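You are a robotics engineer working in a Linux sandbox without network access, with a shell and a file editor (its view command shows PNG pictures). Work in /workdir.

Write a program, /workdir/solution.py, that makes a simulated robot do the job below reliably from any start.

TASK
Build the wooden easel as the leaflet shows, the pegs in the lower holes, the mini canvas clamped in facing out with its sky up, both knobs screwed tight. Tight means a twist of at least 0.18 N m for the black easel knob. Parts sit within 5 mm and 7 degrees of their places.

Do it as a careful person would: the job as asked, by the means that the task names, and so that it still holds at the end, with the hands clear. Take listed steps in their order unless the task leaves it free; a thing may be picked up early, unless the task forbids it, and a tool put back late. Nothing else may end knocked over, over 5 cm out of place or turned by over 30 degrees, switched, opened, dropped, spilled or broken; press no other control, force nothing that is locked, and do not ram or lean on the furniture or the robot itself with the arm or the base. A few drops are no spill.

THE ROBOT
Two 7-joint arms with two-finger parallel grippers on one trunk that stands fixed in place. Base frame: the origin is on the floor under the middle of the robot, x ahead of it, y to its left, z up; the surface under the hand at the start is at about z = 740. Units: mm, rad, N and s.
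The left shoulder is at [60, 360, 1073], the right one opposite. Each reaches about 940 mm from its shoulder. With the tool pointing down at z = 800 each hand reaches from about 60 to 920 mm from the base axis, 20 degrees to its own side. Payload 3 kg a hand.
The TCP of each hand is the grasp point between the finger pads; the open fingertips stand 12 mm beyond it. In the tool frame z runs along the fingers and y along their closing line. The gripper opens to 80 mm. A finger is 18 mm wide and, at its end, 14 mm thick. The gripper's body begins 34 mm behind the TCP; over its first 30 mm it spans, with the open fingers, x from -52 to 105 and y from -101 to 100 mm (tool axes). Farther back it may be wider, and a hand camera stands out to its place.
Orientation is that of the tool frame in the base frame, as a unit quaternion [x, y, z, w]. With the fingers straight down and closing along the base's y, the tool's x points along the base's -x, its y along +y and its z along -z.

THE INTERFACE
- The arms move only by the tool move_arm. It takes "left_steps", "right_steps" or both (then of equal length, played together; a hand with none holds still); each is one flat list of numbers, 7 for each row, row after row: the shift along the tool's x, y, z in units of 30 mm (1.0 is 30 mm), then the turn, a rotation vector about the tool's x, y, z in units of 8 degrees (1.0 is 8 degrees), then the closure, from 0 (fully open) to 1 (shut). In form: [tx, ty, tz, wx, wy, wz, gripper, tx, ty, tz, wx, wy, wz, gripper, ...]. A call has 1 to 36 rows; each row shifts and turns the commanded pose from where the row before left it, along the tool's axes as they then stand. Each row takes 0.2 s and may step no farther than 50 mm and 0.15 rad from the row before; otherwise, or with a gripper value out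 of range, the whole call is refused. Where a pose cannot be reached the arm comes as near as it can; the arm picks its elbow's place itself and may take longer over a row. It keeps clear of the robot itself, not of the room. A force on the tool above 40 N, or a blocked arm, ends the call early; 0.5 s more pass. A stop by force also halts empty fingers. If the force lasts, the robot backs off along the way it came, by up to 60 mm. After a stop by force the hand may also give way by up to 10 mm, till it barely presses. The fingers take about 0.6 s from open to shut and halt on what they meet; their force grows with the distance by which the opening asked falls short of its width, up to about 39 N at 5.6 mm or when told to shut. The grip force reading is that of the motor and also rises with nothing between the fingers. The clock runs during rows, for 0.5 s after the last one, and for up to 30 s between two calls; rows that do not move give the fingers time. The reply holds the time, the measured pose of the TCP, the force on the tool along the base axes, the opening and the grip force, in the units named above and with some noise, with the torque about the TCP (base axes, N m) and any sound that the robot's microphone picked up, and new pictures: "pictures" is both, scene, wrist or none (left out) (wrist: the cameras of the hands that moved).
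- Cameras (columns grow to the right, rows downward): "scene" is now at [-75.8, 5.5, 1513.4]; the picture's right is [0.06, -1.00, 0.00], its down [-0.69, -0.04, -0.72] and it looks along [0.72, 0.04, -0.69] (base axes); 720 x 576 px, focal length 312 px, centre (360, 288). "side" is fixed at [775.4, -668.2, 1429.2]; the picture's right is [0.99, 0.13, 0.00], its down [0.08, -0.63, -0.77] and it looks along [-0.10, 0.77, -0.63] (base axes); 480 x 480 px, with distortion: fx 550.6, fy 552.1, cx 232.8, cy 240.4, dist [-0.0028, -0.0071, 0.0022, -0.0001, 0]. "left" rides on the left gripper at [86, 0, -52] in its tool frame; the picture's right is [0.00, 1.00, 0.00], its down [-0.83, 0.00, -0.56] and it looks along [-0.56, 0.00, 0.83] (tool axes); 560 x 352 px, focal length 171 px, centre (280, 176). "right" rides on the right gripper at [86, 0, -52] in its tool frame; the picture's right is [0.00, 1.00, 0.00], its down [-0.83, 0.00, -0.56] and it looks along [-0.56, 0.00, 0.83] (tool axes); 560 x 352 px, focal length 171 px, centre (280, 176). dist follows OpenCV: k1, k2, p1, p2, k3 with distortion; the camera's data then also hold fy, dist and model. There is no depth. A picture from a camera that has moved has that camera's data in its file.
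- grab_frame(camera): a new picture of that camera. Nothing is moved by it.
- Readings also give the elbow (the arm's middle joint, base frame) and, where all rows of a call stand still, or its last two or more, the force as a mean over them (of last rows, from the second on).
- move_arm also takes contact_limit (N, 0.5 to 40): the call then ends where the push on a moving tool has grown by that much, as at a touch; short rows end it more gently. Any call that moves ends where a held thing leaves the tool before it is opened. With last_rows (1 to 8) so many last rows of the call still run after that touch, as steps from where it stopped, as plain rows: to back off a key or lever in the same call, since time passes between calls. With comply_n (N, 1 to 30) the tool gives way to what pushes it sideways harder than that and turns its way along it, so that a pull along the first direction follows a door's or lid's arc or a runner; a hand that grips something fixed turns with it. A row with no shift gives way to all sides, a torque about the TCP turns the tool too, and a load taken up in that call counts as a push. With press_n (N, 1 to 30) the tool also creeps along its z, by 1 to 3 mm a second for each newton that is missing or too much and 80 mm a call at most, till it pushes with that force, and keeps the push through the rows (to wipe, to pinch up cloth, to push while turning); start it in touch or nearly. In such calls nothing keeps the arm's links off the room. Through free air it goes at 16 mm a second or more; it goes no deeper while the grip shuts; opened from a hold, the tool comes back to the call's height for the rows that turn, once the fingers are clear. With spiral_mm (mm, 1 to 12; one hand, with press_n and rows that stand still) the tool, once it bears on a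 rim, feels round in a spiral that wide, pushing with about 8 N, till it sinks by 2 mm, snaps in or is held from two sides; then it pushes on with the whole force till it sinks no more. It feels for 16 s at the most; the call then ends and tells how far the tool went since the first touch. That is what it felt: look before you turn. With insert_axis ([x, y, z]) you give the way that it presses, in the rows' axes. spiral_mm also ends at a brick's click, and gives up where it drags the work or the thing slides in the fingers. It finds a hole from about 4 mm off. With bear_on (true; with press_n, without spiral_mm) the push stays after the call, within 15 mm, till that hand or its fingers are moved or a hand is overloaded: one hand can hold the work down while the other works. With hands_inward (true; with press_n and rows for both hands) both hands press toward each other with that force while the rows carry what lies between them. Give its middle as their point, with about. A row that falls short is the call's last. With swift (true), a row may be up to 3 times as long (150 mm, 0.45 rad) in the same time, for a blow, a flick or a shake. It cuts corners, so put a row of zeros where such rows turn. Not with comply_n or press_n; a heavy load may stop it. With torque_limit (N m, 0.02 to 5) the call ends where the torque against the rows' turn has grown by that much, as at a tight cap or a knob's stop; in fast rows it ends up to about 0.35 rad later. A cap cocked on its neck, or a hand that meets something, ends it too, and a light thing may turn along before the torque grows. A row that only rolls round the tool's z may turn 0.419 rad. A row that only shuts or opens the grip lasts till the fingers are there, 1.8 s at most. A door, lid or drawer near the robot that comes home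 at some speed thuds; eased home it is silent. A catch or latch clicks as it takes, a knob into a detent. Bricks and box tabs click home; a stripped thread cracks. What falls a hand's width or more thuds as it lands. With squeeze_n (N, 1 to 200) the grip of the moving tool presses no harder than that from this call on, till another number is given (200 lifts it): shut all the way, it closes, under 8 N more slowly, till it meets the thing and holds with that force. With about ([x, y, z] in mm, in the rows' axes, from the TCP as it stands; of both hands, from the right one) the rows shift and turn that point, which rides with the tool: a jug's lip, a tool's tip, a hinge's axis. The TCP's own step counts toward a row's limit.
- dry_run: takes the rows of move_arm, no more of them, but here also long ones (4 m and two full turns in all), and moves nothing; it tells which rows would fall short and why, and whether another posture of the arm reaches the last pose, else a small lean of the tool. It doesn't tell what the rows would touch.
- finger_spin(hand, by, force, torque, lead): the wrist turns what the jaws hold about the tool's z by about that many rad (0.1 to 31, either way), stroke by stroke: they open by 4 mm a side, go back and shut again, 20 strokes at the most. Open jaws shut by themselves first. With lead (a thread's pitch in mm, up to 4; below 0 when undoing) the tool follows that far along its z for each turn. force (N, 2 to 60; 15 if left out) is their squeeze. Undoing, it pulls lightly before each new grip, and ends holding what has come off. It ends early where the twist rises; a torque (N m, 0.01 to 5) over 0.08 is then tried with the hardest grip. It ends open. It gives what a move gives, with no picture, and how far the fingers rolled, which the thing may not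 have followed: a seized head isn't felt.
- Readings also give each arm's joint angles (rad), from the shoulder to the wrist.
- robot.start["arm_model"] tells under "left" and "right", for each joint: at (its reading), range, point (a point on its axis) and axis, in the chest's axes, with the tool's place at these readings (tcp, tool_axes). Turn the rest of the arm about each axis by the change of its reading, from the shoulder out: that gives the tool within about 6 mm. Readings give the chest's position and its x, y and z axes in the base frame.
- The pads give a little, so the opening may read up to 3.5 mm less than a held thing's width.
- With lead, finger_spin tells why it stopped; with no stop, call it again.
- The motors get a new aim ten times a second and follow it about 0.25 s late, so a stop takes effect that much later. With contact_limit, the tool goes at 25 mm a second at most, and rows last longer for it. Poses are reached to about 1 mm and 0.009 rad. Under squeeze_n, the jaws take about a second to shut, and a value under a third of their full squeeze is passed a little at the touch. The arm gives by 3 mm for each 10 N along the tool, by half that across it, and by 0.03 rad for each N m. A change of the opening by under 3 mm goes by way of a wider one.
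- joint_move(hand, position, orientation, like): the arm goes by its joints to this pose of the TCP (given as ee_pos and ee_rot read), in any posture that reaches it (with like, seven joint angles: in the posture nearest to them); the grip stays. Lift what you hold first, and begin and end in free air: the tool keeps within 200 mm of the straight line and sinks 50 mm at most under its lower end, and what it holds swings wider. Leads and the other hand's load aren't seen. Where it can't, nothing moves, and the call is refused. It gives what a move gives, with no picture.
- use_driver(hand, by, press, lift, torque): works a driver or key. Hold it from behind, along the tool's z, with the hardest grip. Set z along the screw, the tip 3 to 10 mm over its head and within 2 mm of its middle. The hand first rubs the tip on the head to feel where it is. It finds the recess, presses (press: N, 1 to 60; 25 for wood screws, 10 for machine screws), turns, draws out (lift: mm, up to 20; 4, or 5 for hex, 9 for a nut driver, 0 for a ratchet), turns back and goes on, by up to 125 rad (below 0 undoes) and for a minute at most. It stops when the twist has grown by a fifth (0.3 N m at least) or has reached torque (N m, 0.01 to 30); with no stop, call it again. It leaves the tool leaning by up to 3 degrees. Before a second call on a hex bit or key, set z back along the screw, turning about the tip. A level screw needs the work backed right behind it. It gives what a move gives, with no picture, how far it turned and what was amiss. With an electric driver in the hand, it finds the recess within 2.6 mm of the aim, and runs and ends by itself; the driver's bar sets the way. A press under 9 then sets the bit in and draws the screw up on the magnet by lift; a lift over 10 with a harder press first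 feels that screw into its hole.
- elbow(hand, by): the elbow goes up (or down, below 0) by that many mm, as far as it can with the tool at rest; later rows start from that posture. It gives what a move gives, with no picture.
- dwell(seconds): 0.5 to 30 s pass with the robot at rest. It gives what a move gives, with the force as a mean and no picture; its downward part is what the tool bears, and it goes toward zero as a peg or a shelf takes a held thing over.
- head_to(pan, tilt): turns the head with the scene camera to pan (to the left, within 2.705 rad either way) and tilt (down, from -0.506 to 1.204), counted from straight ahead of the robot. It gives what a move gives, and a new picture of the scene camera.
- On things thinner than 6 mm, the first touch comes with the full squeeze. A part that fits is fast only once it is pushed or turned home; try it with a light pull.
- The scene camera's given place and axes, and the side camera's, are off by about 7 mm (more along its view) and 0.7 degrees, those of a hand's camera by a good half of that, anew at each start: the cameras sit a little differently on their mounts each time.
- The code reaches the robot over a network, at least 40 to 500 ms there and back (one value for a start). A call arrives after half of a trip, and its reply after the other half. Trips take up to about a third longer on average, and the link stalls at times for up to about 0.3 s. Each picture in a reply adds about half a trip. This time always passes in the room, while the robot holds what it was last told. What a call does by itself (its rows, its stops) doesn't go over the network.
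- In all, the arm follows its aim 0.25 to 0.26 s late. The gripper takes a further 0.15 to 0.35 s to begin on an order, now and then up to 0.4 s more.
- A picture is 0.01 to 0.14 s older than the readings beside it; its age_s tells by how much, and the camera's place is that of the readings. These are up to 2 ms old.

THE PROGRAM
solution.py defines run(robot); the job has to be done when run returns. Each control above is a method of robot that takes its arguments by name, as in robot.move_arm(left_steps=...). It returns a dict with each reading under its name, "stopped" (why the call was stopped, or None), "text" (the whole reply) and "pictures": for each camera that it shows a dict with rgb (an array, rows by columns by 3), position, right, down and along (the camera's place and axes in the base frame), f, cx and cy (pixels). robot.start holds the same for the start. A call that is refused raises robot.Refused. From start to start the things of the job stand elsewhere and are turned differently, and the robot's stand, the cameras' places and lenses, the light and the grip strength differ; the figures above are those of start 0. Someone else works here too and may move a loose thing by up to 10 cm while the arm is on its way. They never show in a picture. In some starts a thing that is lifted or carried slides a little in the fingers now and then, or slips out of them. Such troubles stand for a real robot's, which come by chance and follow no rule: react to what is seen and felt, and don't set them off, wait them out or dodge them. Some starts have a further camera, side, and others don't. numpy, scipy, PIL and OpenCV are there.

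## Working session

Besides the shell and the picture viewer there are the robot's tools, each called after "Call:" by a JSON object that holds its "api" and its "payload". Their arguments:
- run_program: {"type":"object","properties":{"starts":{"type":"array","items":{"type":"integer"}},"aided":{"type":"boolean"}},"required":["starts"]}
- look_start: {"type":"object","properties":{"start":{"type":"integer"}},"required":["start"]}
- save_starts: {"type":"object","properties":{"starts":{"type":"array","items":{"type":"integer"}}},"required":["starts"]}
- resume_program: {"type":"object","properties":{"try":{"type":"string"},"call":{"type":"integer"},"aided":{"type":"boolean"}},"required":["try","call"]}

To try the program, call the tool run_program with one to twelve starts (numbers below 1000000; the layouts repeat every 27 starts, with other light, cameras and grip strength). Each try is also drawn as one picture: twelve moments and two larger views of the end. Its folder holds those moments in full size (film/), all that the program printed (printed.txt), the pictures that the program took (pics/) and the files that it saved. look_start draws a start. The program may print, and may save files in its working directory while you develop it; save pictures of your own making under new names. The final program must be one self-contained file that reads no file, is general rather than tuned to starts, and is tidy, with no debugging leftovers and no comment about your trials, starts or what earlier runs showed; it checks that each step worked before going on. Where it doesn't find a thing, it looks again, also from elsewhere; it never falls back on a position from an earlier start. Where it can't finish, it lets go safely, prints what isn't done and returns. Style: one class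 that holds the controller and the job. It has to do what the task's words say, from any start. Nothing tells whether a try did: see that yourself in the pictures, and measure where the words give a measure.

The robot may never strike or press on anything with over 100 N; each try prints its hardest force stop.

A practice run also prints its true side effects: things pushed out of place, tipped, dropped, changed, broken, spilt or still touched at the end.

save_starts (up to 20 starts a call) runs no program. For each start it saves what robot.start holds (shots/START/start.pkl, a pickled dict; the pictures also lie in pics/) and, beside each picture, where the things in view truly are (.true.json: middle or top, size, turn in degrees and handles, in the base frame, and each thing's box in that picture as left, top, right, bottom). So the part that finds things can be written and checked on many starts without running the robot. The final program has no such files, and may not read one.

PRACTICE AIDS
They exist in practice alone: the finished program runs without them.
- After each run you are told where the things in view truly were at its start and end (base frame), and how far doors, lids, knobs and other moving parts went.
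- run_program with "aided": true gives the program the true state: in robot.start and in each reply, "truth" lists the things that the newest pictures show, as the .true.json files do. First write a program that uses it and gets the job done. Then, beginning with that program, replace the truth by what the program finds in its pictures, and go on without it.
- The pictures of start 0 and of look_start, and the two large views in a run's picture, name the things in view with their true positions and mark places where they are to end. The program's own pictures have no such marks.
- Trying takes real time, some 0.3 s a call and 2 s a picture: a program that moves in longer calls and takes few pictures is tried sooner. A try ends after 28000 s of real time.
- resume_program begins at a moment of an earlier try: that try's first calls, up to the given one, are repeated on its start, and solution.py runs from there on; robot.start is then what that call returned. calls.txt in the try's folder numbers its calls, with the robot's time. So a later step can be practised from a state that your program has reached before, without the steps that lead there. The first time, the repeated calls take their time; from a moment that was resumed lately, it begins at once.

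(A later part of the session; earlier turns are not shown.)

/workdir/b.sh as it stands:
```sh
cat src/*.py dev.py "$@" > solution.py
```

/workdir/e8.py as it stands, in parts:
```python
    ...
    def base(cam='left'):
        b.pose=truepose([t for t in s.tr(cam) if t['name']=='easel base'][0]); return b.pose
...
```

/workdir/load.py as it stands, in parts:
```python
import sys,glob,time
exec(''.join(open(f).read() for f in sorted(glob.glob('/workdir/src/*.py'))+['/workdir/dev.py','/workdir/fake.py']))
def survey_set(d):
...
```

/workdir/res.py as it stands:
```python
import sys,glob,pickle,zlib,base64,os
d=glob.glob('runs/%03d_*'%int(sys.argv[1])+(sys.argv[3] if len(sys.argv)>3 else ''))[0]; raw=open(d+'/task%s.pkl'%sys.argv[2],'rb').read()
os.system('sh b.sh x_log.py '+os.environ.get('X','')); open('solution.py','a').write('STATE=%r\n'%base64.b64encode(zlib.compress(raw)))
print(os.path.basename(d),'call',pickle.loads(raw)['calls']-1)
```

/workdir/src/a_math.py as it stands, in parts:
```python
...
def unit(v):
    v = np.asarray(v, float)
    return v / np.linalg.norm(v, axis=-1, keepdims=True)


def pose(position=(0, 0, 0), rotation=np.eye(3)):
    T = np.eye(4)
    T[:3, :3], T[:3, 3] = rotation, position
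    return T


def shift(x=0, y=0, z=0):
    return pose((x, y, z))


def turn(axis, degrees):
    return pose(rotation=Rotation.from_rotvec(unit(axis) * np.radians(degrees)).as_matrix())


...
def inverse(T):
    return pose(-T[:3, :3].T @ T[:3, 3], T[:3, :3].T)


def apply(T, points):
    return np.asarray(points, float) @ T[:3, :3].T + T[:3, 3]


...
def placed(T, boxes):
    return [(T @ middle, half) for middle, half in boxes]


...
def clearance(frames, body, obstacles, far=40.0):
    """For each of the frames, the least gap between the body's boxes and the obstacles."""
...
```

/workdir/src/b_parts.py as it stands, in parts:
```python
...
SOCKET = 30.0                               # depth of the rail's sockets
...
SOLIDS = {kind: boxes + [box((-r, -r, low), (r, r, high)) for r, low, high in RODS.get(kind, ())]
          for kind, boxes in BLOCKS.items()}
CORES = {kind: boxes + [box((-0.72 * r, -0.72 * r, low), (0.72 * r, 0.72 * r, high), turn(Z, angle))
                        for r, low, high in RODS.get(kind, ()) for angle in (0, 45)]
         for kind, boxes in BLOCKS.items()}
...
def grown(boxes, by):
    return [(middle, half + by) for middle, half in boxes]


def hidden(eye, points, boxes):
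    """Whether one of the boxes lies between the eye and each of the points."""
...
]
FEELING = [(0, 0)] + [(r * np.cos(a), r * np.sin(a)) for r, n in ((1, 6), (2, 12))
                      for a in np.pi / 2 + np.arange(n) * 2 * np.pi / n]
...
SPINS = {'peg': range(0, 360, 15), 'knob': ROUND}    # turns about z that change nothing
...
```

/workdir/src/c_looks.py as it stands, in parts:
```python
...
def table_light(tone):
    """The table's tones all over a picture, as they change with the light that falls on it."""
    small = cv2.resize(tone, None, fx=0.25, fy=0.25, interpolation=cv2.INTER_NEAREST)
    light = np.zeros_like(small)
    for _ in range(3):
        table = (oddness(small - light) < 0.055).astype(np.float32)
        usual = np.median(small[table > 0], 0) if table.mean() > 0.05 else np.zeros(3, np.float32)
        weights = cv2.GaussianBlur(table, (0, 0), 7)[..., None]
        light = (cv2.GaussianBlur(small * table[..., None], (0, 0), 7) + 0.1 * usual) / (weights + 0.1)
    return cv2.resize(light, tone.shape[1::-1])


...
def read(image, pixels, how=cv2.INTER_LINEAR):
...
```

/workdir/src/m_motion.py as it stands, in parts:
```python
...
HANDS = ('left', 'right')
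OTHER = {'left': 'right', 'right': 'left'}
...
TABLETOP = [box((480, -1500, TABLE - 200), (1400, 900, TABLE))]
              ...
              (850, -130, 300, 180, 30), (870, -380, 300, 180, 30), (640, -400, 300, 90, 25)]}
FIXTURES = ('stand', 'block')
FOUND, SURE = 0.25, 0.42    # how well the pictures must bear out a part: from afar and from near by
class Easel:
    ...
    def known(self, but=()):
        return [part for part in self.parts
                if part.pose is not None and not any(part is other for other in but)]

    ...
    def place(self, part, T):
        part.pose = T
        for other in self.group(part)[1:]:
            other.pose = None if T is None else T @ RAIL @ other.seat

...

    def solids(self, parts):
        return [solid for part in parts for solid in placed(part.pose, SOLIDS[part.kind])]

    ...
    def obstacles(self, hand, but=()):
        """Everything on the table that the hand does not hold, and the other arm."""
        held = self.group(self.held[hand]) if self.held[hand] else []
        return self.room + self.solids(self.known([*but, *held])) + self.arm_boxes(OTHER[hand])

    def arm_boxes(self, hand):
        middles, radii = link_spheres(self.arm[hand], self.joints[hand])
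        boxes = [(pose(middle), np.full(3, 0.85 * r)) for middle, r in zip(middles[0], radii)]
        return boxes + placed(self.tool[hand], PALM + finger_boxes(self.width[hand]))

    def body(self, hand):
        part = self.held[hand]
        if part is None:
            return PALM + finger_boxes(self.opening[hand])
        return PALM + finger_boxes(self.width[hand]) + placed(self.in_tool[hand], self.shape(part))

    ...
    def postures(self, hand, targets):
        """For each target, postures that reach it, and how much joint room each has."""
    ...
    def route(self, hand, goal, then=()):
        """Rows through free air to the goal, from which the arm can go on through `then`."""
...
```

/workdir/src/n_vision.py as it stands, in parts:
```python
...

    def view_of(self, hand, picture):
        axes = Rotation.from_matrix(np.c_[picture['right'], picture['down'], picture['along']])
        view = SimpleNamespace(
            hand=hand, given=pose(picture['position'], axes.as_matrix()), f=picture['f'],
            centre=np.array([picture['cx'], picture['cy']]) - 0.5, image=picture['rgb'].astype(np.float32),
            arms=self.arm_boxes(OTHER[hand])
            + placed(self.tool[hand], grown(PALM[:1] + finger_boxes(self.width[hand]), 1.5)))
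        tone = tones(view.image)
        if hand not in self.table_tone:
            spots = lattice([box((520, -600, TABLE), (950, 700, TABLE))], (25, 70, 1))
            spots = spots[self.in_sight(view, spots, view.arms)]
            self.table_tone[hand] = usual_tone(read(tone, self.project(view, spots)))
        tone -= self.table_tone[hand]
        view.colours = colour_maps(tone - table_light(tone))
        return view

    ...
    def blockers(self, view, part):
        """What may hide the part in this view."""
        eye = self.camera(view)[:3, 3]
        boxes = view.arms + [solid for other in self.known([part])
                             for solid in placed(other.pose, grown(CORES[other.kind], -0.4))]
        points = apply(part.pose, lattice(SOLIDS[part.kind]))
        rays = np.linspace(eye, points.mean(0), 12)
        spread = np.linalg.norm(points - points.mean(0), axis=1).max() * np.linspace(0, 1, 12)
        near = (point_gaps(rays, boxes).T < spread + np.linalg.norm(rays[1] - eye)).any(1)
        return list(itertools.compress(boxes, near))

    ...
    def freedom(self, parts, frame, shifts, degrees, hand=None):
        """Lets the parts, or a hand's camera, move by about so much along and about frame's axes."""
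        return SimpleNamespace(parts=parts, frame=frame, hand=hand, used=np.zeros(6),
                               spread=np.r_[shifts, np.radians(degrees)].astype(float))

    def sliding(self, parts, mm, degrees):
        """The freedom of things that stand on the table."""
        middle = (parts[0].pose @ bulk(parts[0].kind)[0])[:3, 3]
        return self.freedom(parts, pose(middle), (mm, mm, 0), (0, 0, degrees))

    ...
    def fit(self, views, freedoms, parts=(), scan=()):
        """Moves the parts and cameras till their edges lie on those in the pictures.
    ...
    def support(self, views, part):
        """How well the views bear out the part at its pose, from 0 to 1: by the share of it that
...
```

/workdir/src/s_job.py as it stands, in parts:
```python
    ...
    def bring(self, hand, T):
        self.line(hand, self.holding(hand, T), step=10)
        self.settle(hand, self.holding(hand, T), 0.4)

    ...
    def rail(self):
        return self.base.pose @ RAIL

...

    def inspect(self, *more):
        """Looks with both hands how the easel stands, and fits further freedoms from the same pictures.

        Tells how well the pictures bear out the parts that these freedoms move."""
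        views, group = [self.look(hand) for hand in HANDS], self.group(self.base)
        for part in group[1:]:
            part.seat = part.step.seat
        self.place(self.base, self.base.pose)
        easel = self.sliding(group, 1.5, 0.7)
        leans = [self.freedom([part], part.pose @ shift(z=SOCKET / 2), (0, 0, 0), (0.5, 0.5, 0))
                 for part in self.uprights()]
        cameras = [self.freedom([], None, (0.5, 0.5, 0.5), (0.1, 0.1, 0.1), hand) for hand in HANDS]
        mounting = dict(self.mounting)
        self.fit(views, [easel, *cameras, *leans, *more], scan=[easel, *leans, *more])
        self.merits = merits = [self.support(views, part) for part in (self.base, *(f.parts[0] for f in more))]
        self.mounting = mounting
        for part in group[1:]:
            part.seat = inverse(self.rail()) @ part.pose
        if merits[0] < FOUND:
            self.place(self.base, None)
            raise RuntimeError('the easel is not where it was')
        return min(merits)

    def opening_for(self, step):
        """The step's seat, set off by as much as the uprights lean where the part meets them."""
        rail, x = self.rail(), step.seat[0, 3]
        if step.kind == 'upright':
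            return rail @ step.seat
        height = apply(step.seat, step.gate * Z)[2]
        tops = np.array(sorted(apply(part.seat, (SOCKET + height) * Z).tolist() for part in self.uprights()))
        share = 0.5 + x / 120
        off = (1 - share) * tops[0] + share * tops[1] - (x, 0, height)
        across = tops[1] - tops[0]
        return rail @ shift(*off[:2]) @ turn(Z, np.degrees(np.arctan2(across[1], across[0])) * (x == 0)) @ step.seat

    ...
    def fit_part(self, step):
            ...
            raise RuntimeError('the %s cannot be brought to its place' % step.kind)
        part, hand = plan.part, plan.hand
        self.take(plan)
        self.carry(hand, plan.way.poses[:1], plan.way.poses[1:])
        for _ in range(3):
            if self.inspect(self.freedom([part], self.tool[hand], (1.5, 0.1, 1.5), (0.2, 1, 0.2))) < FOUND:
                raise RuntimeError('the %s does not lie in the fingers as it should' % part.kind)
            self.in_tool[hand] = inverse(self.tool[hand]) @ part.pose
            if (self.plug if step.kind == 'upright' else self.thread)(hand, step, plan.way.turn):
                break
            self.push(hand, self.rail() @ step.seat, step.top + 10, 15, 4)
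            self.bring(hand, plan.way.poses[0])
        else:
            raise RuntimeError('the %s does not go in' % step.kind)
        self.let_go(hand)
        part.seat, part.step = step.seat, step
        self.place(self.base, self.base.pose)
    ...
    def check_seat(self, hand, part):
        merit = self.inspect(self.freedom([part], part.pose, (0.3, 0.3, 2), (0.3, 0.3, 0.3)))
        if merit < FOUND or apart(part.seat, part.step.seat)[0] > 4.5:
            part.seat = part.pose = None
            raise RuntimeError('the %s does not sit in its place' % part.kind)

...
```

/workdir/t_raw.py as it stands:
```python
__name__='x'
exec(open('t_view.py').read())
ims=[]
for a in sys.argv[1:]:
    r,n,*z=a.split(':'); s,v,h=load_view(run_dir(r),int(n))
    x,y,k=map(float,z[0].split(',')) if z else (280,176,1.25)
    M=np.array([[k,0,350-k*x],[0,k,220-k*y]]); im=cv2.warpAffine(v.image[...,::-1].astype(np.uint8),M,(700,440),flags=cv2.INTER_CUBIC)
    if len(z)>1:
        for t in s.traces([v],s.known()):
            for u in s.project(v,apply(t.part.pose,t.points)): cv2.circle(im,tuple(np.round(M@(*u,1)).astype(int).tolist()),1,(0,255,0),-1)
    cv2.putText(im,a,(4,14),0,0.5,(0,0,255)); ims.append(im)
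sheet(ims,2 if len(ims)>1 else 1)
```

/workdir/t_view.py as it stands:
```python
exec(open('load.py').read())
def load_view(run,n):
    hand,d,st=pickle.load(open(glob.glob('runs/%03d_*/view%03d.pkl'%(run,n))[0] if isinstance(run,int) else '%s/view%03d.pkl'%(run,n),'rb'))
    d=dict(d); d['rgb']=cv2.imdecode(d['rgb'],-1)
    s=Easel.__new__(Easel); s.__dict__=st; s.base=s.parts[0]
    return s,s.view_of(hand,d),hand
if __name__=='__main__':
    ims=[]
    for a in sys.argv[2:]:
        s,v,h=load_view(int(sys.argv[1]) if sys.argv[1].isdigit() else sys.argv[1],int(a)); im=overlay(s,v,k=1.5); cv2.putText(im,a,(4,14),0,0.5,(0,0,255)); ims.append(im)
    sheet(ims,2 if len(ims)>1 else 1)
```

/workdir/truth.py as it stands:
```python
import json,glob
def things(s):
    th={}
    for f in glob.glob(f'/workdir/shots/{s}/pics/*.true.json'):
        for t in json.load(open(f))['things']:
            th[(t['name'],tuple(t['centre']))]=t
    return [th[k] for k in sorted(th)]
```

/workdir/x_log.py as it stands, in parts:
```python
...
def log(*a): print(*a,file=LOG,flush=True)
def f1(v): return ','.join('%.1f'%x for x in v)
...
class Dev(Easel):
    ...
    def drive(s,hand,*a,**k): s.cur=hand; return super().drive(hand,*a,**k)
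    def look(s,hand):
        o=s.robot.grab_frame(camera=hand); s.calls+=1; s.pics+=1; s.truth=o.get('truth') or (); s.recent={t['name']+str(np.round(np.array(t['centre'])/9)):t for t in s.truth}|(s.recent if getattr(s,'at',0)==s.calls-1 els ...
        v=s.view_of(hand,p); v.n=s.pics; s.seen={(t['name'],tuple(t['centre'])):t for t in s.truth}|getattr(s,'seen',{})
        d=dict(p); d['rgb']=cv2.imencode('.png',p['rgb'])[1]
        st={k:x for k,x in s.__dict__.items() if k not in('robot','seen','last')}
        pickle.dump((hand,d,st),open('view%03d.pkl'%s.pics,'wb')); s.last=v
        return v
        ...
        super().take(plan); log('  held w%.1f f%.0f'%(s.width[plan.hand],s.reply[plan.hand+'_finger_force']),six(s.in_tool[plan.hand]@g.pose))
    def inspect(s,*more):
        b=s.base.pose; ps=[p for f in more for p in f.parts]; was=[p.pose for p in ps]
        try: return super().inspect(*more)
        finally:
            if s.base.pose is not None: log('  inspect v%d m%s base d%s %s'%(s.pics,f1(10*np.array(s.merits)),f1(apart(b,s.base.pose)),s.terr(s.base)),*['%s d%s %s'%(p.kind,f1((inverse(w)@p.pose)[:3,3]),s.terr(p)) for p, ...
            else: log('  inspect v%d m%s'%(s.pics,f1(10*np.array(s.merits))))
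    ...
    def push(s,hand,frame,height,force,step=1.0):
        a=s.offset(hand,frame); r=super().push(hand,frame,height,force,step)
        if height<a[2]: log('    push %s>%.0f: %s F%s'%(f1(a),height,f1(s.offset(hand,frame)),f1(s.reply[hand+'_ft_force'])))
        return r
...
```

View /workdir/v/a.png

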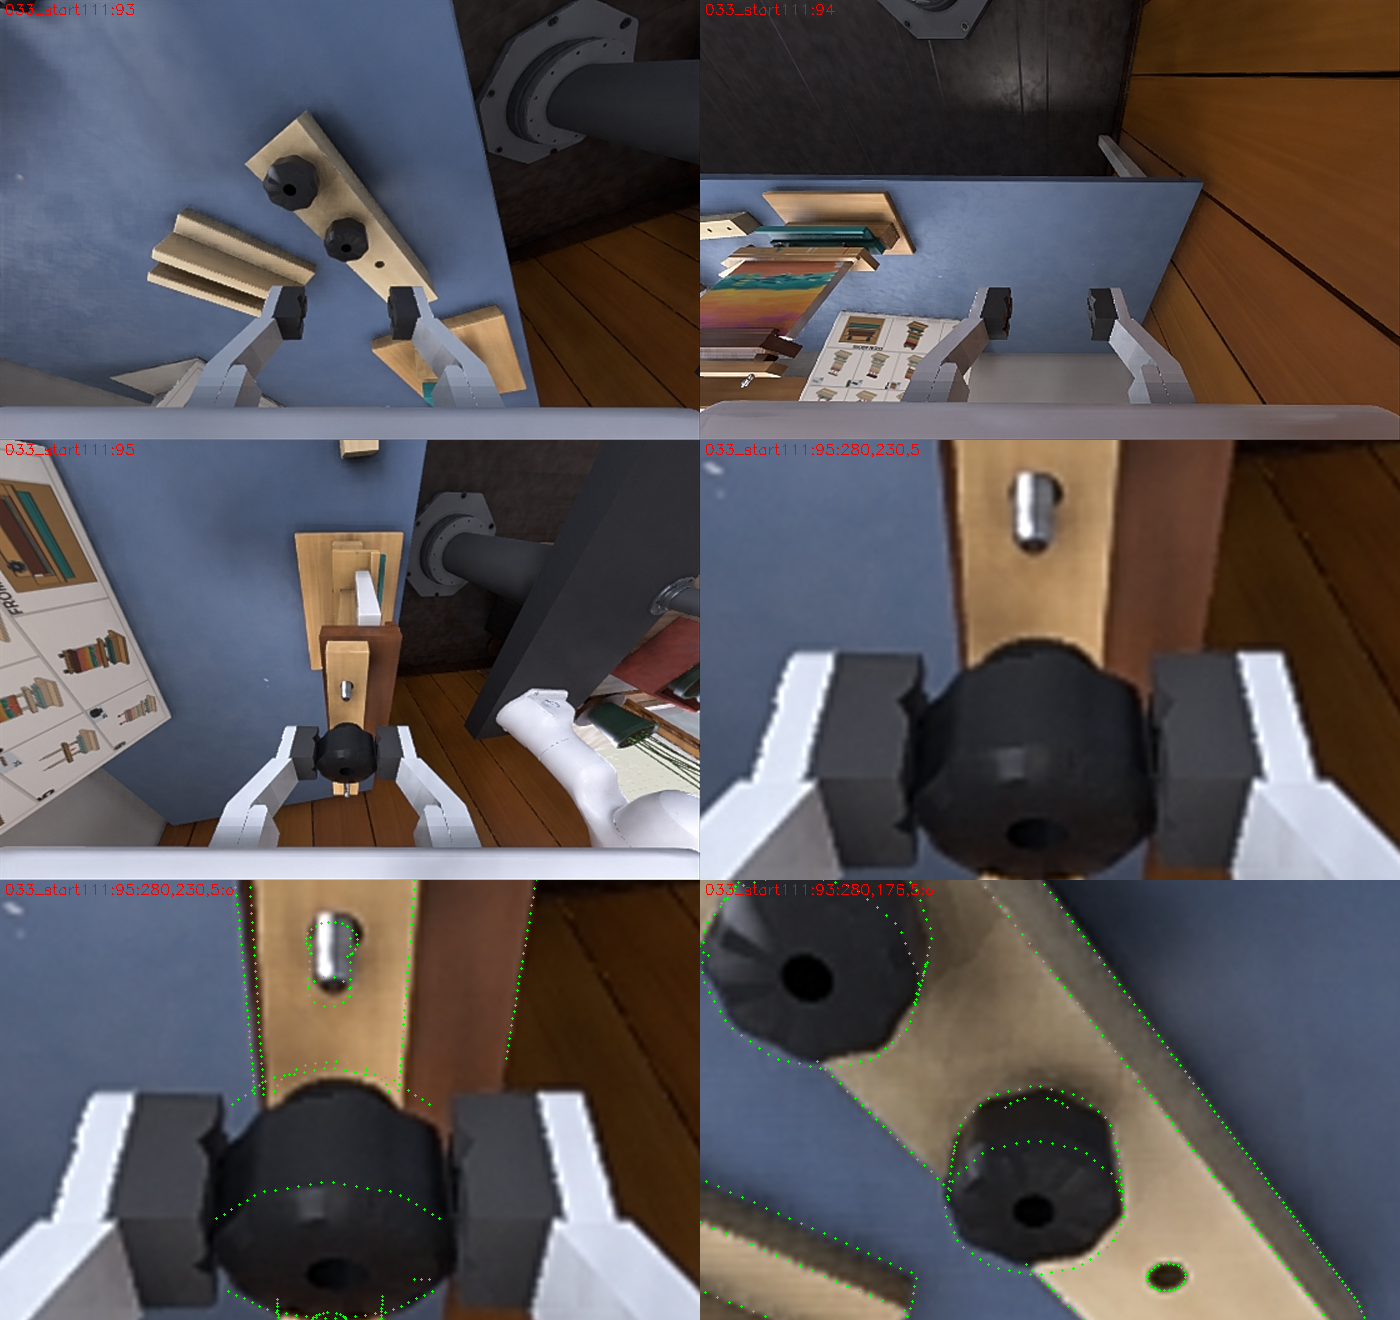

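```bash
cd /workdir; export OMP_NUM_THREADS=1 OPENBLAS_NUM_THREADS=1; cp -r src src_old7; cat t_plan.py fake.py allplan.sh t_st.py
```

```text
exec(open('load.py').read())
from truth import things
import traceback
class Sim(Easel):
    def __init__(s,L):
        super().__init__(Fake(L)); s.L=L; s.T=world(things(L)); s.log=[]
        if not any(t.kind=='stand' for t in s.T):
            c=[t for t in s.T if t.kind=='canvas'][0]; s.T.append(SimpleNamespace(kind='stand',pose=moved(c.pose,-12*Z)))
    def survey(s):
        if s.surveys: raise SystemError
        s.surveys=1; T=list(s.T)
        for p in s.parts:
            i=[t.kind for t in T].index(p.kind); p.pose=T.pop(i).pose
            if p.kind in('peg','knob'): p.pose[:3,:3]=np.eye(3)
        src=[81,55,110,111,112,113,114,115,89,36,118,119,39,121,41,123,124,125,126,127,128,129,49,50,132,133,134][s.L]
        s.room,s.outline=pickle.load(open('v/room%d.pkl'%src,'rb'))
        s.rest('right'); s.rest('left')
    def TASK(s,i): pass
    def confirm(s,*a): pass
    def inspect(s,*a): return 1
    def check_seat(s,*a): pass
    def screw(s,hand): s.held[hand]=None; return True
    def fingers(s,hand,opening,**k):
        s.robot.block=s.want if opening==0 else 0; super().fingers(hand,opening,**k)
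    def line(s,hand,goal,step=20,degrees=5,**k):
        return super().line(hand,goal,step,degrees,**k) and k.get('contact_limit')!=2
    def push(s,hand,frame,height,force,step=1): 
        s.line(hand,moved(s.aim[hand],(max(height,0)-s.offset(hand,frame)[2])*frame[:3,2]),10); return s.offset(hand,frame)[2]-(1.0 if force==3 else 0)+6*(force==2)
    def take(s,plan):
        s.want=plan.grip.width; g=plan.grip; e=plan.way.poses[-1]@bulk(plan.part.kind)[0]
        s.log.append('%s%s%s%d'%(plan.part.kind[:3],plan.hand[0].upper(),'' if g.mode=='firm' else g.mode[0],g.cost)+('' if hasattr(plan.way,'turn') else '>%d,%d,%d'%(*e[:2,3],heading(e)) ))
        super().take(plan)
    def attempt(s,action,*a): action(*a); return True
if __name__=='__main__':
  for L in map(int,sys.argv[1:]):
    t=time.time(); s=Sim(L); out='ok'
    try: 
        import io,contextlib
        with contextlib.redirect_stdout(io.StringIO()): s.run()
    except RuntimeError as e:
        out='FAIL %s @%s'%(e,'>'.join(f.name for f in traceback.extract_tb(e.__traceback__)[3:])); pickle.dump(s.__dict__,open('v/fail%d.pkl'%L,'wb'))
    print(L,out,'cpu %.0f t %.0f short %d room %.2f'%(time.time()-t,s.robot.t,s.robot.short,s.robot.least),' '.join(s.log),flush=True)
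import pickle
class Fake:
    """kinematics only"""
    class Refused(Exception): pass
    def __init__(s,L):
        s.start=st=pickle.load(open(f'/workdir/shots/{L}/start.pkl','rb')); e=Easel.__new__(Easel); e.held={}; e.note(st); s.block=0
        chest=pose(st['chest position'],np.array(st['chest axes']).T)
        s.arm={h:arm_from_model(st['arm_model'][h],chest) for h in HANDS}; s.q=dict(e.joints); s.T=dict(e.tool); s.w=dict(e.width); s.t=0; s.least=9; s.short=0
    def reply(s):
        o=dict(t=s.t,stopped=None,text='')
        for h in HANDS:
            o.update({h+'_ee_pos':s.T[h][:3,3].copy(),h+'_ee_rot':Rotation.from_matrix(s.T[h][:3,:3]).as_quat(),h+'_joint angles':s.q[h],h+'_grip_width':s.w[h],h+'_ft_force':[0,0,0],h+'_torque':[0,0,0],h+'_finger_force':0})
        return o
    def move_arm(s,left_steps=None,right_steps=None,**k):
        for h,rows in(('left',left_steps),('right',right_steps)):
            if rows:
                for r in np.reshape(rows,(-1,7)):
                    assert np.linalg.norm(r[:3])*30<=50 and np.radians(np.linalg.norm(r[3:6])*8)<=0.15,r
                    s.T[h]=s.T[h]@twist(np.r_[r[:3]*30,np.radians(r[3:6]*8)]); q,ok=solve(s.arm[h],s.T[h],s.q[h],12); s.q[h]=q[0]; s.w[h]=max(80*(1-r[6]),s.block); s.t+=.2
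                    s.short+=not ok[0]; s.least=min(s.least,joint_room(s.arm[h],q)[0])
        s.t+=.8; return s.reply()
    def joint_move(s,hand,position,orientation,like=None):
        s.T[hand]=pose(position,Rotation.from_quat(orientation).as_matrix()); s.q[hand]=solve(s.arm[hand],s.T[hand],like)[0][0]; s.t+=3; return s.reply()
export OMP_NUM_THREADS=1 OPENBLAS_NUM_THREADS=1
echo ${@:-$(seq 0 26)} | xargs -n1 -P2 timeout 200 python t_plan.py > v/p0.txt 2>&1; sort -n v/p0.txt | sed 's/ uprL0 uprL0 troL0 pegR0 pegR0 ledL0/ ../; s/ knoR0 knoR0/ ../' | cut -c1-330
exec(open('load.py').read())
def load_state(path):
    s=Easel.__new__(Easel); s.__dict__=pickle.load(open(glob.glob(path)[0],'rb')); s.base=s.parts[0]; return s
def why(s,h,p,g,poses,spin=0):
    t=s.imagine(); t.opening[h]=t.width[h]=g.opening; at=p.pose@turn(Z,spin)@g.pose
    ok=t.glide(h,[at@HOVER,at,moved(at,g.lift*Z)],p); print('take',ok,t.joints[h],s.ease(h,p,[p.pose@turn(Z,spin),poses[-1]],[g]).ravel())
    if not ok: return
    t.held[h],t.in_tool[h],t.width[h]=p,inverse(g.pose),g.width; T=[P@g.pose for P in poses]; Q,r=t.postures(h,T[:1]); print(' ends',Q[0][r[0]>0].round(1).tolist()[:4],r.max())
    paths=list(t.candidates(h,T[0])); poses,track,poss=t.follow(h,paths,t.joints[h]); 
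    _,on,go=t.follow(h,[through(T,30,7)]*len(paths),track[:,-1]); print(' ',poss*1+go*poss)
    print(' ',[(int(k),int(clearance(poses[k],t.body(h),t.obstacles(h)).min()),int(clearance(poses[k],t.body(h),TABLETOP).min()),int(t.link_gaps(h,np.r_[track[k],on[k]],t.obstacles(h)).min())) for k in np.nonzero(poss&go)[0][:9]])
def why_step(s,i):
    step=STEPS[i]; seat=s.rail()@step.seat; grips=[g for g in GRIPS[step.kind] if g.fits]
    for p in s.loose(step.kind):
        print(p.kind,p.pose[:3,3])
        for h in HANDS:
            a=s.ease(h,p,p.pose@[turn(Z,a) for a in SPINS.get(p.kind,[0])],grips); b=s.ease(h,p,[seat@turn(Z,a) for a in step.turns],grips)
            print(h,'take',a.min(0),'place',b.min(0))
            for k in np.argsort(a.min(0)+b.min(0))[:2]:
                if np.isfinite(a.min(0)+b.min(0))[k]:
                    an=step.turns[b[:,k].argmin()]; why(s,h,p,grips[k],[seat@shift(0,step.aside,step.top+16)@turn(Z,an),seat@turn(Z,an)],list(SPINS.get(p.kind,[0]))[a[:,k].argmin()])
def show(*ss): sheet([draw(s.parts,'',0.6,s.room,s.outline) for s in ss],1)
```

```bash
cd /workdir; export OMP_NUM_THREADS=1 OPENBLAS_NUM_THREADS=1; cat > ed.py <<'E'
def sub(f,a,b,n=1):
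    f='/workdir/'+(f if '/' in f or f.endswith('.py') else 'src/'+[x for x in __import__('os').listdir('/workdir/src') if x.startswith(f)][0]); s=open(f).read()
    assert s.count(a)==n,(f,a,s.count(a)); open(f,'w').write(s.replace(a,b))
def swap(f,start,end,new):
    """replace from start up to (not including) end"""
    f='/workdir/'+(f if '/' in f or f.endswith('.py') else 'src/'+[x for x in __import__('os').listdir('/workdir/src') if x.startswith(f)][0]); s=open(f).read()
    assert s.count(start)==1,(f,start,s.count(start)); i=s.index(start); j=s.index(end,i+1) if end else len(s); open(f,'w').write(s[:i]+new+s[j:])
E
python - <<'E'
from ed import *
sub('m_',"FIXTURES = (","""CAMERA = shift(86, 0, -52) @ turn(Y, -34) @ turn(Z, 90)     # a hand's camera in the tool's frame
SIGHTS = np.array([turn(Z, bearing) @ turn(Y, 90 + dip) @ shift(z=-distance) @ turn(Z, roll)    # cameras round a point
                   for bearing in range(0, 360, 20) for dip in (5, 25, 50, 75)
                   for distance in (160, 210, 270) for roll in range(30, 360, 60)])
FIXTURES = (""")
sub('n_',"    def view_of(self, hand, picture):","""    def peer(self, hand, points, wishes):
        \"\"\"Looks at the points from near by, about along one of the wished directions, and comes back.\"\"\"
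        self.opening[hand] = 80.0
        cameras = pose(np.mean(points, 0)) @ SIGHTS
        tools, eyes = cameras @ inverse(CAMERA), cameras[:, :3, 3]
        screens = self.room + self.arm_boxes(OTHER[hand]) + self.solids(self.known(), CORES)
        costs = (np.degrees(np.arccos(0.999 * (cameras[:, :3, 2] @ unit(wishes).T).max(1)))
                 + 0.25 * np.linalg.norm(SIGHTS[:, :3, 3], axis=1)
                 + 90 * np.mean([hidden(point, eyes, screens) for point in points], 0))
        free = np.nonzero(clearance(tools, self.body(hand), self.obstacles(hand) + TABLETOP) > 20)[0]
        best = free[np.argsort(costs[free])[:120]]
        room = self.postures(hand, tools[best])[1].max(1)
        best = best[room > 0.15][np.argsort((costs[best] - 60 * np.minimum(room, 0.4))[room > 0.15])]
        path = next(filter(None, (self.route(hand, tool) for tool in tools[best[:12:2]])), [])
        back = [self.aim[hand], *path][-2::-1]
        if self.drive(hand, path):
            view = self.look(hand)
            if self.drive(hand, back):
                return view
        raise RuntimeError('the %s hand was stopped while looking round' % hand)

    def view_of(self, hand, picture):""")
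sub('m_',"""    def solids(self, parts):
        return [solid for part in parts for solid in placed(part.pose, SOLIDS[part.kind])]""","""    def solids(self, parts, shapes=SOLIDS):
        return [solid for part in parts for solid in placed(part.pose, shapes[part.kind])]""")
sub('n_',"""        boxes = view.arms + [solid for other in self.known([part])
                             for solid in placed(other.pose, grown(CORES[other.kind], -0.4))]""","""        boxes = view.arms + grown(self.solids(self.known([part]), CORES), -0.4)""")
sub('b_',"FEELING = [(0, 0)]","""PLAY = {    # how much fitted parts may be off their seats, along and about their own axes
    'upright': ((0, 0, 0), (0.5, 0.5, 0)), 'peg': ((0.3, 0.3, 3), (1, 1, 0)), 'canvas': ((2.5, 1, 0.5), (0.5, 0.2, 0.3)),
    **dict.fromkeys(('trough', 'ledge', 'clamp', 'crown', 'knob'), ((1.2, 1.2, 0.7), (0.5, 0.2, 0.4)))}
FEELING = [(0, 0)]""")
swap('s_',"    def inspect(self, *more):","    def opening_for",'''    def inspect(self, views, *more):
        """Finds how the easel and each of its parts stand, and fits further freedoms to the same views.

        Tells how well the views bear out the parts that these freedoms move."""
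        group = self.group(self.base)
        for part in group[1:]:
            part.seat = part.step.seat
        self.place(self.base, self.base.pose)
        easel = self.sliding(group, 1.5, 0.7)
        plays = [self.freedom([part], part.pose @ shift(z=SOCKET / 2), *PLAY[part.kind]) for part in group[1:]]
        loose = [play for play in plays if play.parts[0].kind in ('upright', 'peg', 'canvas')]
        cameras = [self.freedom([], None, (0.7, 0.7, 0.7), (0.15, 0.15, 0.15), hand) for hand in HANDS]
        mounting = dict(self.mounting)
        self.fit(views, [easel, *cameras, *plays, *more], scan=[easel, *loose, *more])
        self.merits = merits = [self.support(views, part) for part in (self.base, *(f.parts[0] for f in more))]
        self.fitted_mounting, self.mounting = self.mounting, mounting
        for part in group[1:]:
            part.seat = inverse(self.rail()) @ part.pose
        if merits[0] < FOUND:
            self.place(self.base, None)
            raise RuntimeError('the easel is not where it was')
        return min(merits)

    def take_aim(self, hand, step, closely):
        """Looks how the held part and the easel stand to each other; closely, from a second side too."""
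        part, other = self.held[hand], OTHER[hand]
        ends = [apply(part.pose, 2 * Z), apply(self.rail() @ step.seat, (step.top + 1) * Z)]
        second = self.peer(other, ends, np.outer((1, -1), self.tool[hand][:3, 1])) if closely else self.look(other)
        in_fingers = self.freedom([part], self.tool[hand], (1.5, 0.3, 1.5), (0.2, 1, 0.2))
        if self.inspect([second, self.look(hand)], in_fingers) < FOUND:
            raise RuntimeError('the %s does not lie in the fingers as it should' % part.kind)
        self.in_tool[hand] = inverse(self.tool[hand]) @ part.pose

''')
swap('s_',"        for _ in range(3):\n            if self.inspect(self.freedom([part], self.tool","            if (self.plug if",'''        for again in range(3):
            self.take_aim(hand, step, again or step.kind in SPINS)
''')
sub('s_',"merit = self.inspect(self.freedom([part], part.pose, (0.3, 0.3, 2), (0.3, 0.3, 0.3)))","merit = self.inspect([self.look(hand) for hand in HANDS], self.freedom([part], part.pose, (0, 0, 2), (0, 0, 0)))")
sub('x_log.py',"def inspect(s,*more):","def inspect(s,views,*more):")
sub('x_log.py',"super().inspect(*more)","super().inspect(views,*more)")
E
cat > x_aim.py <<'E'
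def aim_thread(s,hand,step,angle):
    mouth=s.opening_for(step); n=0
    for x,y in 1.2*np.array([(0,0)]*2+FEELING[:13]):
        s.bring(hand,mouth@shift(x,y,step.top+4)@turn(Z,angle))
        s.push(hand,mouth,step.gate-3,2,1)
        s.push(hand,mouth,step.top+4,8,4)
    s.bring(hand,mouth@shift(0,0,step.top+16)@turn(Z,angle))
    s.take_aim(hand,step,True); log(f1((inverse(mouth)@s.opening_for(step))[:3,3]))
    raise SystemExit
Dev.thread=aim_thread
_run=run
def run(robot):
    try: _run(robot)
    except SystemExit: pass
E
X=x_aim.py python res.py 31 12 111
```

```text
031_start111 call 406
```

Call:
{"api": "resume_program", "payload": {"try": "031_start111", "call": 406, "aided": true}}

```text
start 111: the program ran to its end; ended at 923 s after 113 calls; force stops 0; side effects: ez knob0 is still touched; picture: runs/034_start111/film.png
truly, at the start (base frame, mm): easel base middle [778.0, -4.0, 770.0], turned 77.0 degrees; easel upright middle [576.0, -18.0, 748.0], turned 98.0 degrees; ledge peg middle [548.0, -209.0, 764.0], turned 82.0 degrees; easel upright middle [645.0, -15.0, 748.0], turned 89.0 degrees; ledge peg middle [650.0, -184.0, 764.0], turned -1.0 degrees; brush trough middle [585.0, 405.0, 747.0], turned -75.0 degrees; canvas ledge middle [698.0, 289.0, 751.0], turned -88.0 degrees; dark canvas clamp middle [820.0, 254.0, 751.0], turned -82.0 degrees; crown rail middle [892.0, 276.0, 746.0], turned 91.0 degrees; mini canvas middle [737.0, -315.0, 815.0], turned -63.0 degrees; black easel knob middle [615.0, -323.0, 782.0], turned -84.0 degrees; black easel knob middle [620.0, -371.0, 782.0], turned -84.0 degrees; fittings block middle [613.0, -303.0, 760.0], turned -84.0 degrees; slotted canvas block middle [737.0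, -315.0, 757.0], turned -63.0 degrees
truly, at the end (base frame, mm): easel base middle [611.0, -10.0, 770.0], turned -89.0 degrees; easel upright middle [640.0, 50.0, 895.0], turned -89.0 degrees; easel upright middle [641.0, -70.0, 895.0], turned -89.0 degrees; brush trough middle [609.0, -10.0, 806.0], turned -89.0 degrees; canvas ledge middle [623.0, -10.0, 847.0], turned -90.0 degrees; dark canvas clamp middle [647.0, -11.0, 981.0], turned -89.0 degrees; crown rail middle [662.0, -9.0, 1005.0], turned -89.0 degrees; mini canvas middle [628.0, -1.0, 915.0], turned -90.0 degrees; black easel knob middle [665.0, -70.0, 1049.0], turned -55.0 degrees; black easel knob middle [620.0, -371.0, 782.0], turned -84.0 degrees; fittings block middle [613.0, -303.0, 760.0], turned -84.0 degrees; slotted canvas block middle [737.0, -315.0, 757.0], turned -63.0 degrees
```

```bash
cd /workdir; export OMP_NUM_THREADS=1 OPENBLAS_NUM_THREADS=1; cut -c1-250 runs/034_start111/log.txt; python t_raw.py 034_start111:94 034_start111:94:280,176,6 034_start111:96:280,176,6:o 034_start111:97:280,215,5:o
```

```text
TAKE c407 t764 knob right firm0 
  confirm v93 m0.61 d2.0,0.1 e-1.8,-2.6,0.0 t0
  held w26.6 f43 0.3,0.0,0.9|0.0,-0.1,0.0
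  inspect v95 m8.8,6.5 base d1.1,0.1 e-1.0,-0.2,-0.1 y-0.6 t0/0 knob d2.7,-0.1,-0.5 e-0.2,-0.6,-0.4 t10 lean 0.3,-1.1 0.0,-1.3
    push 0.3,0.5,15.5>6: 0.5,1.3,5.5 F0.3,-0.3,-0.7
    push 0.6,0.4,15.9>6: 0.4,0.3,11.6 F0.4,-0.4,0.4
    push -0.3,-0.2,15.7>6: -0.5,-0.4,11.5 F0.9,-0.9,0.3
    push 0.6,1.7,16.1>6: -0.1,2.0,5.5 F0.2,-0.4,0.9
    push -0.6,-0.2,16.3>6: -2.0,0.3,11.7 F-0.1,0.1,0.7
    push -0.9,-0.4,16.2>6: -0.7,-1.3,11.5 F0.3,1.2,-0.1
    push -0.1,-1.3,15.4>6: 0.5,0.0,11.6 F-0.2,-0.5,1.1
    push 1.3,0.7,15.3>6: 1.6,-0.4,11.8 F-0.3,-0.1,0.8
    push 0.9,0.7,15.2>6: 1.0,0.0,11.6 F0.8,-0.2,1.0
    push -0.5,2.6,15.9>6: -0.6,2.1,5.5 F-0.2,0.2,-2.1
    push -1.1,2.3,16.2>6: 0.1,2.7,5.6 F-1.7,-0.5,-2.3
    push -2.4,1.3,15.7>6: -1.1,2.2,11.8 F-0.6,-0.2,0.1
    push -1.5,0.6,16.6>6: -1.9,0.1,11.7 F0.7,0.3,-0.1
    push -2.6,-1.3,16.1>6: -2.0,-1.9,11.6 F0.0,0.0,0.4
    push -1.5,-2.5,15.7>6: -1.5,-3.0,11.8 F-1.0,0.5,0.2
  inspect v97 m8.2,6.3 base d1.1,0.1 e0.1,-0.3,-0.1 y-0.6 t0/0 knob d1.0,0.0,-0.7 e-0.1,-0.1,-1.4 t10 lean 0.4,-0.3 0.4,-0.1
0.0,1.9,0.2
```

View /workdir/v/a.png

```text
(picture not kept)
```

```bash
cd /workdir; export OMP_NUM_THREADS=1 OPENBLAS_NUM_THREADS=1; cat t_track.py; python t_track.py 034_start111 canvas 93; python t_track.py 034_start111 peg 93; for r in 031_start111 031_start112 031_start113; do python t_track.py $r "mini canvas" 84; done; awk 'NR>0{print $1,$2,$3,$4,$6,$8,$10,$11}' runs/034_start111/moves.txt | sed -n 8,40p | cut -c1-150
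```

```text
import sys,glob,pickle,numpy as np
d=glob.glob('runs/0*_start'+sys.argv[1])[-1]; name=sys.argv[2]; first=int(sys.argv[3]) if len(sys.argv)>3 else 0
last=None
for f in sorted(glob.glob(d+'/view*.pkl')):
    n=int(f[-7:-4])
    if n<first: continue
    h,_,st=pickle.load(open(f,'rb'))
    ts=sorted([t for t in st['truth'] if name in t['name']],key=lambda t:t['centre'][1])
    o=' '.join('%s t%s'%(np.round(t['centre']).astype(int).tolist(),t['tilt']) for t in ts)
    if o and o!=last: print(n,'t%.0f'%st['reply']['t'],[p.kind for p in st['held'].values() if p],o); last=o
415 777.5 r 614.0,-326.1,833.7 0.2,-0.5,-0.7 -0.2,0.2,0.1 take>take 
416 782.6 r 669.5,-66.6,1055.9 1.8,1.2,0.3 0.0,-0.3,0.2 fit_part>carry>travel 
417 791.3 l 515.2,-45.6,1056.9 0.4,0.3,0.0 0.2,0.2,-0.3 fit_part>take_aim>peer 
418 792.3 l 541.4,-67.3,1003.0 -0.2,-0.6,-0.4 -0.3,0.2,-0.3 fit_part>take_aim>peer 
420 800.4 l 396.1,426.2,1119.1 -0.5,-0.6,-0.7 0.0,-0.2,0.0 fit_part>take_aim>peer 
421 801.4 l 426.8,432.4,1069.0 0.5,-0.6,1.4 0.0,0.2,0.1 fit_part>take_aim>peer 
423 802.9 r 667.0,-71.4,1044.6 -0.3,0.5,-0.5 0.1,0.3,-0.2 aim_thread>bring 
424 803.7 r 664.0,-72.9,1044.1 0.5,0.3,-0.3 0.0,0.2,-0.4 bring>settle 
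425 804.5 r 665.4,-73.4,1044.9 -0.7,-0.2,-0.8 -0.3,0.4,-0.2 bring>settle 
426 805.3 r 665.2,-72.7,1043.7 -0.5,0.2,-0.4 -0.1,0.0,0.1 bring>settle 
427 808.5 r 664.3,-73.0,1033.7 0.3,-0.3,-0.7 0.5,-0.2,0.0 STOP push>push
428 809.8 r 666.0,-72.7,1043.9 -0.1,0.7,0.0 0.3,0.2,0.4 push>push 
429 810.6 r 664.6,-71.6,1044.2 -0.6,0.0,0.8 0.4,0.0,0.0 aim_thread>bring 
430 811.4 r 664.6,-71.7,1044.3 0.0,0.2,0.2 0.1,0.2,0.1 bring>settle 
431 812.2 r 665.1,-72.9,1043.9 0.2,0.8,-0.9 0.0,0.1,-0.4 bring>settle 
432 813.1 r 665.2,-73.0,1044.1 0.1,0.2,0.1 0.1,-0.1,-0.3 bring>settle 
433 815.5 r 664.4,-72.8,1039.9 0.4,-0.4,0.4 -0.3,-0.1,0.0 STOP push>push
434 816.6 r 665.8,-72.7,1045.5 0.5,0.0,0.5 0.1,-0.3,-0.2 push>push 
435 817.4 r 664.5,-72.9,1044.2 0.5,-0.1,-0.6 0.1,-0.3,0.0 aim_thread>bring 
436 818.2 r 664.5,-72.9,1043.9 -0.9,-0.2,0.8 0.2,0.0,0.0 bring>settle 
437 819.0 r 665.7,-72.1,1044.8 0.3,0.0,0.0 0.0,0.3,-0.3 bring>settle 
438 819.8 r 664.7,-72.1,1044.0 -0.1,1.3,-1.4 0.3,0.3,-0.2 bring>settle 
439 821.9 r 663.7,-72.0,1039.9 0.9,-0.9,0.3 0.3,0.0,0.2 STOP push>push
440 823.0 r 664.8,-70.9,1044.5 -0.3,-0.6,0.0 0.2,0.3,0.2 push>push 
441 823.8 r 666.5,-72.3,1044.3 0.9,0.0,0.0 -0.3,-0.2,0.1 aim_thread>bring 
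442 824.6 r 665.9,-72.9,1044.2 0.3,0.0,-0.6 -0.1,-0.1,0.0 bring>settle 
443 825.4 r 665.6,-71.7,1042.9 -0.5,0.1,0.0 0.3,-0.1,0.1 bring>settle 
444 826.2 r 666.6,-73.0,1044.0 -0.5,0.0,-0.5 -0.2,-0.1,-0.1 bring>settle 
445 829.0 r 665.0,-72.4,1033.6 0.2,-0.4,0.9 -0.1,-0.4,0.0 push>push 
446 830.3 r 667.0,-73.0,1044.3 1.3,-0.7,-1.1 0.2,0.3,0.0 push>push 
447 831.1 r 665.8,-71.7,1044.0 0.6,0.7,-0.1 0.2,-0.1,0.2 aim_thread>bring 
448 831.9 r 665.6,-70.8,1045.1 0.0,0.7,-0.8 -0.1,0.1,0.0 bring>settle 
449 832.8 r 665.6,-72.4,1043.0 0.1,-0.6,-0.1 0.2,-0.1,-0.2 bring>settle Traceback (most recent call last):
  File "/workdir/t_track.py", line 2, in <module>
    d=glob.glob('runs/0*_start'+sys.argv[1])[-1]; name=sys.argv[2]; first=int(sys.argv[3]) if len(sys.argv)>3 else 0
      ~~~~~~~~~~~~~~~~~~~~~~~~~~~~~~~~~~~~~~^^^^
IndexError: list index out of range
Traceback (most recent call last):
  File "/workdir/t_track.py", line 2, in <module>
    d=glob.glob('runs/0*_start'+sys.argv[1])[-1]; name=sys.argv[2]; first=int(sys.argv[3]) if len(sys.argv)>3 else 0
      ~~~~~~~~~~~~~~~~~~~~~~~~~~~~~~~~~~~~~~^^^^
IndexError: list index out of range
Traceback (most recent call last):
  File "/workdir/t_track.py", line 2, in <module>
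    d=glob.glob('runs/0*_start'+sys.argv[1])[-1]; name=sys.argv[2]; first=int(sys.argv[3]) if len(sys.argv)>3 else 0
      ~~~~~~~~~~~~~~~~~~~~~~~~~~~~~~~~~~~~~~^^^^
IndexError: list index out of range
Traceback (most recent call last):
  File "/workdir/t_track.py", line 2, in <module>
    d=glob.glob('runs/0*_start'+sys.argv[1])[-1]; name=sys.argv[2]; first=int(sys.argv[3]) if len(sys.argv)>3 else 0
      ~~~~~~~~~~~~~~~~~~~~~~~~~~~~~~~~~~~~~~^^^^
IndexError: list index out of range
Traceback (most recent call last):
  File "/workdir/t_track.py", line 2, in <module>
    d=glob.glob('runs/0*_start'+sys.argv[1])[-1]; name=sys.argv[2]; first=int(sys.argv[3]) if len(sys.argv)>3 else 0
      ~~~~~~~~~~~~~~~~~~~~~~~~~~~~~~~~~~~~~~^^^^
IndexError: list index out of range
```

```bash
cd /workdir; export OMP_NUM_THREADS=1 OPENBLAS_NUM_THREADS=1; sed -i "s#^d=glob.glob('runs/0\*_start'+sys.argv\[1\])\[-1\]#d='runs/'+sys.argv[1] if '_' in sys.argv[1] else sorted(glob.glob('runs/0*_start'+sys.argv[1]))[-1]#" t_track.py; python t_track.py 034_start111 "mini canvas" 93; python t_track.py 034_start111 peg 93; for r in 031_start111 031_start112 031_start113; do echo $r; python t_track.py $r "mini canvas" 80; done; echo; python t_track.py 031_start112 peg 60; grep -c . runs/034_start111/calls.txt; sed -n 428p runs/034_start111/calls.txt | cut -c1-400
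```

```text
93 t769 [] [626, -11, 915] t10
96 t914 ['knob'] [628, -1, 915] t10
031_start111
80 t684 [] [625, -11, 915] t10
91 t758 [] [626, -11, 915] t10
96 t918 ['knob'] [627, -11, 915] t11
116 t1631 [] [628, -11, 915] t11
121 t1861 [] [627, -11, 914] t10
031_start112
80 t861 [] [625, -8, 915] t10
89 t945 [] [626, -8, 915] t11
94 t1252 [] [626, -7, 915] t10
031_start113
80 t676 [] [624, -11, 915] t10
86 t717 [] [625, -11, 915] t11
95 t781 [] [626, -11, 915] t11
100 t999 [] [626, -11, 915] t10
105 t1215 [] [626, -10, 915] t10

60 t669 ['peg'] [622, -69, 829] t83 [579, 49, 837] t80
62 t689 [] [622, -70, 829] t83 [623, 49, 829] t84
68 t756 [] [622, -69, 828] t85 [622, 50, 828] t85
74 t808 [] [622, -69, 828] t85 [622, 51, 828] t85
89 t945 [] [622, -69, 828] t85 [623, 51, 828] t85
94 t1252 [] [621, -70, 829] t84 [618, 51, 829] t85
99 t1489 [] [621, -70, 829] t85 [614, 50, 829] t85
519
428 809.8 s move_arm
```

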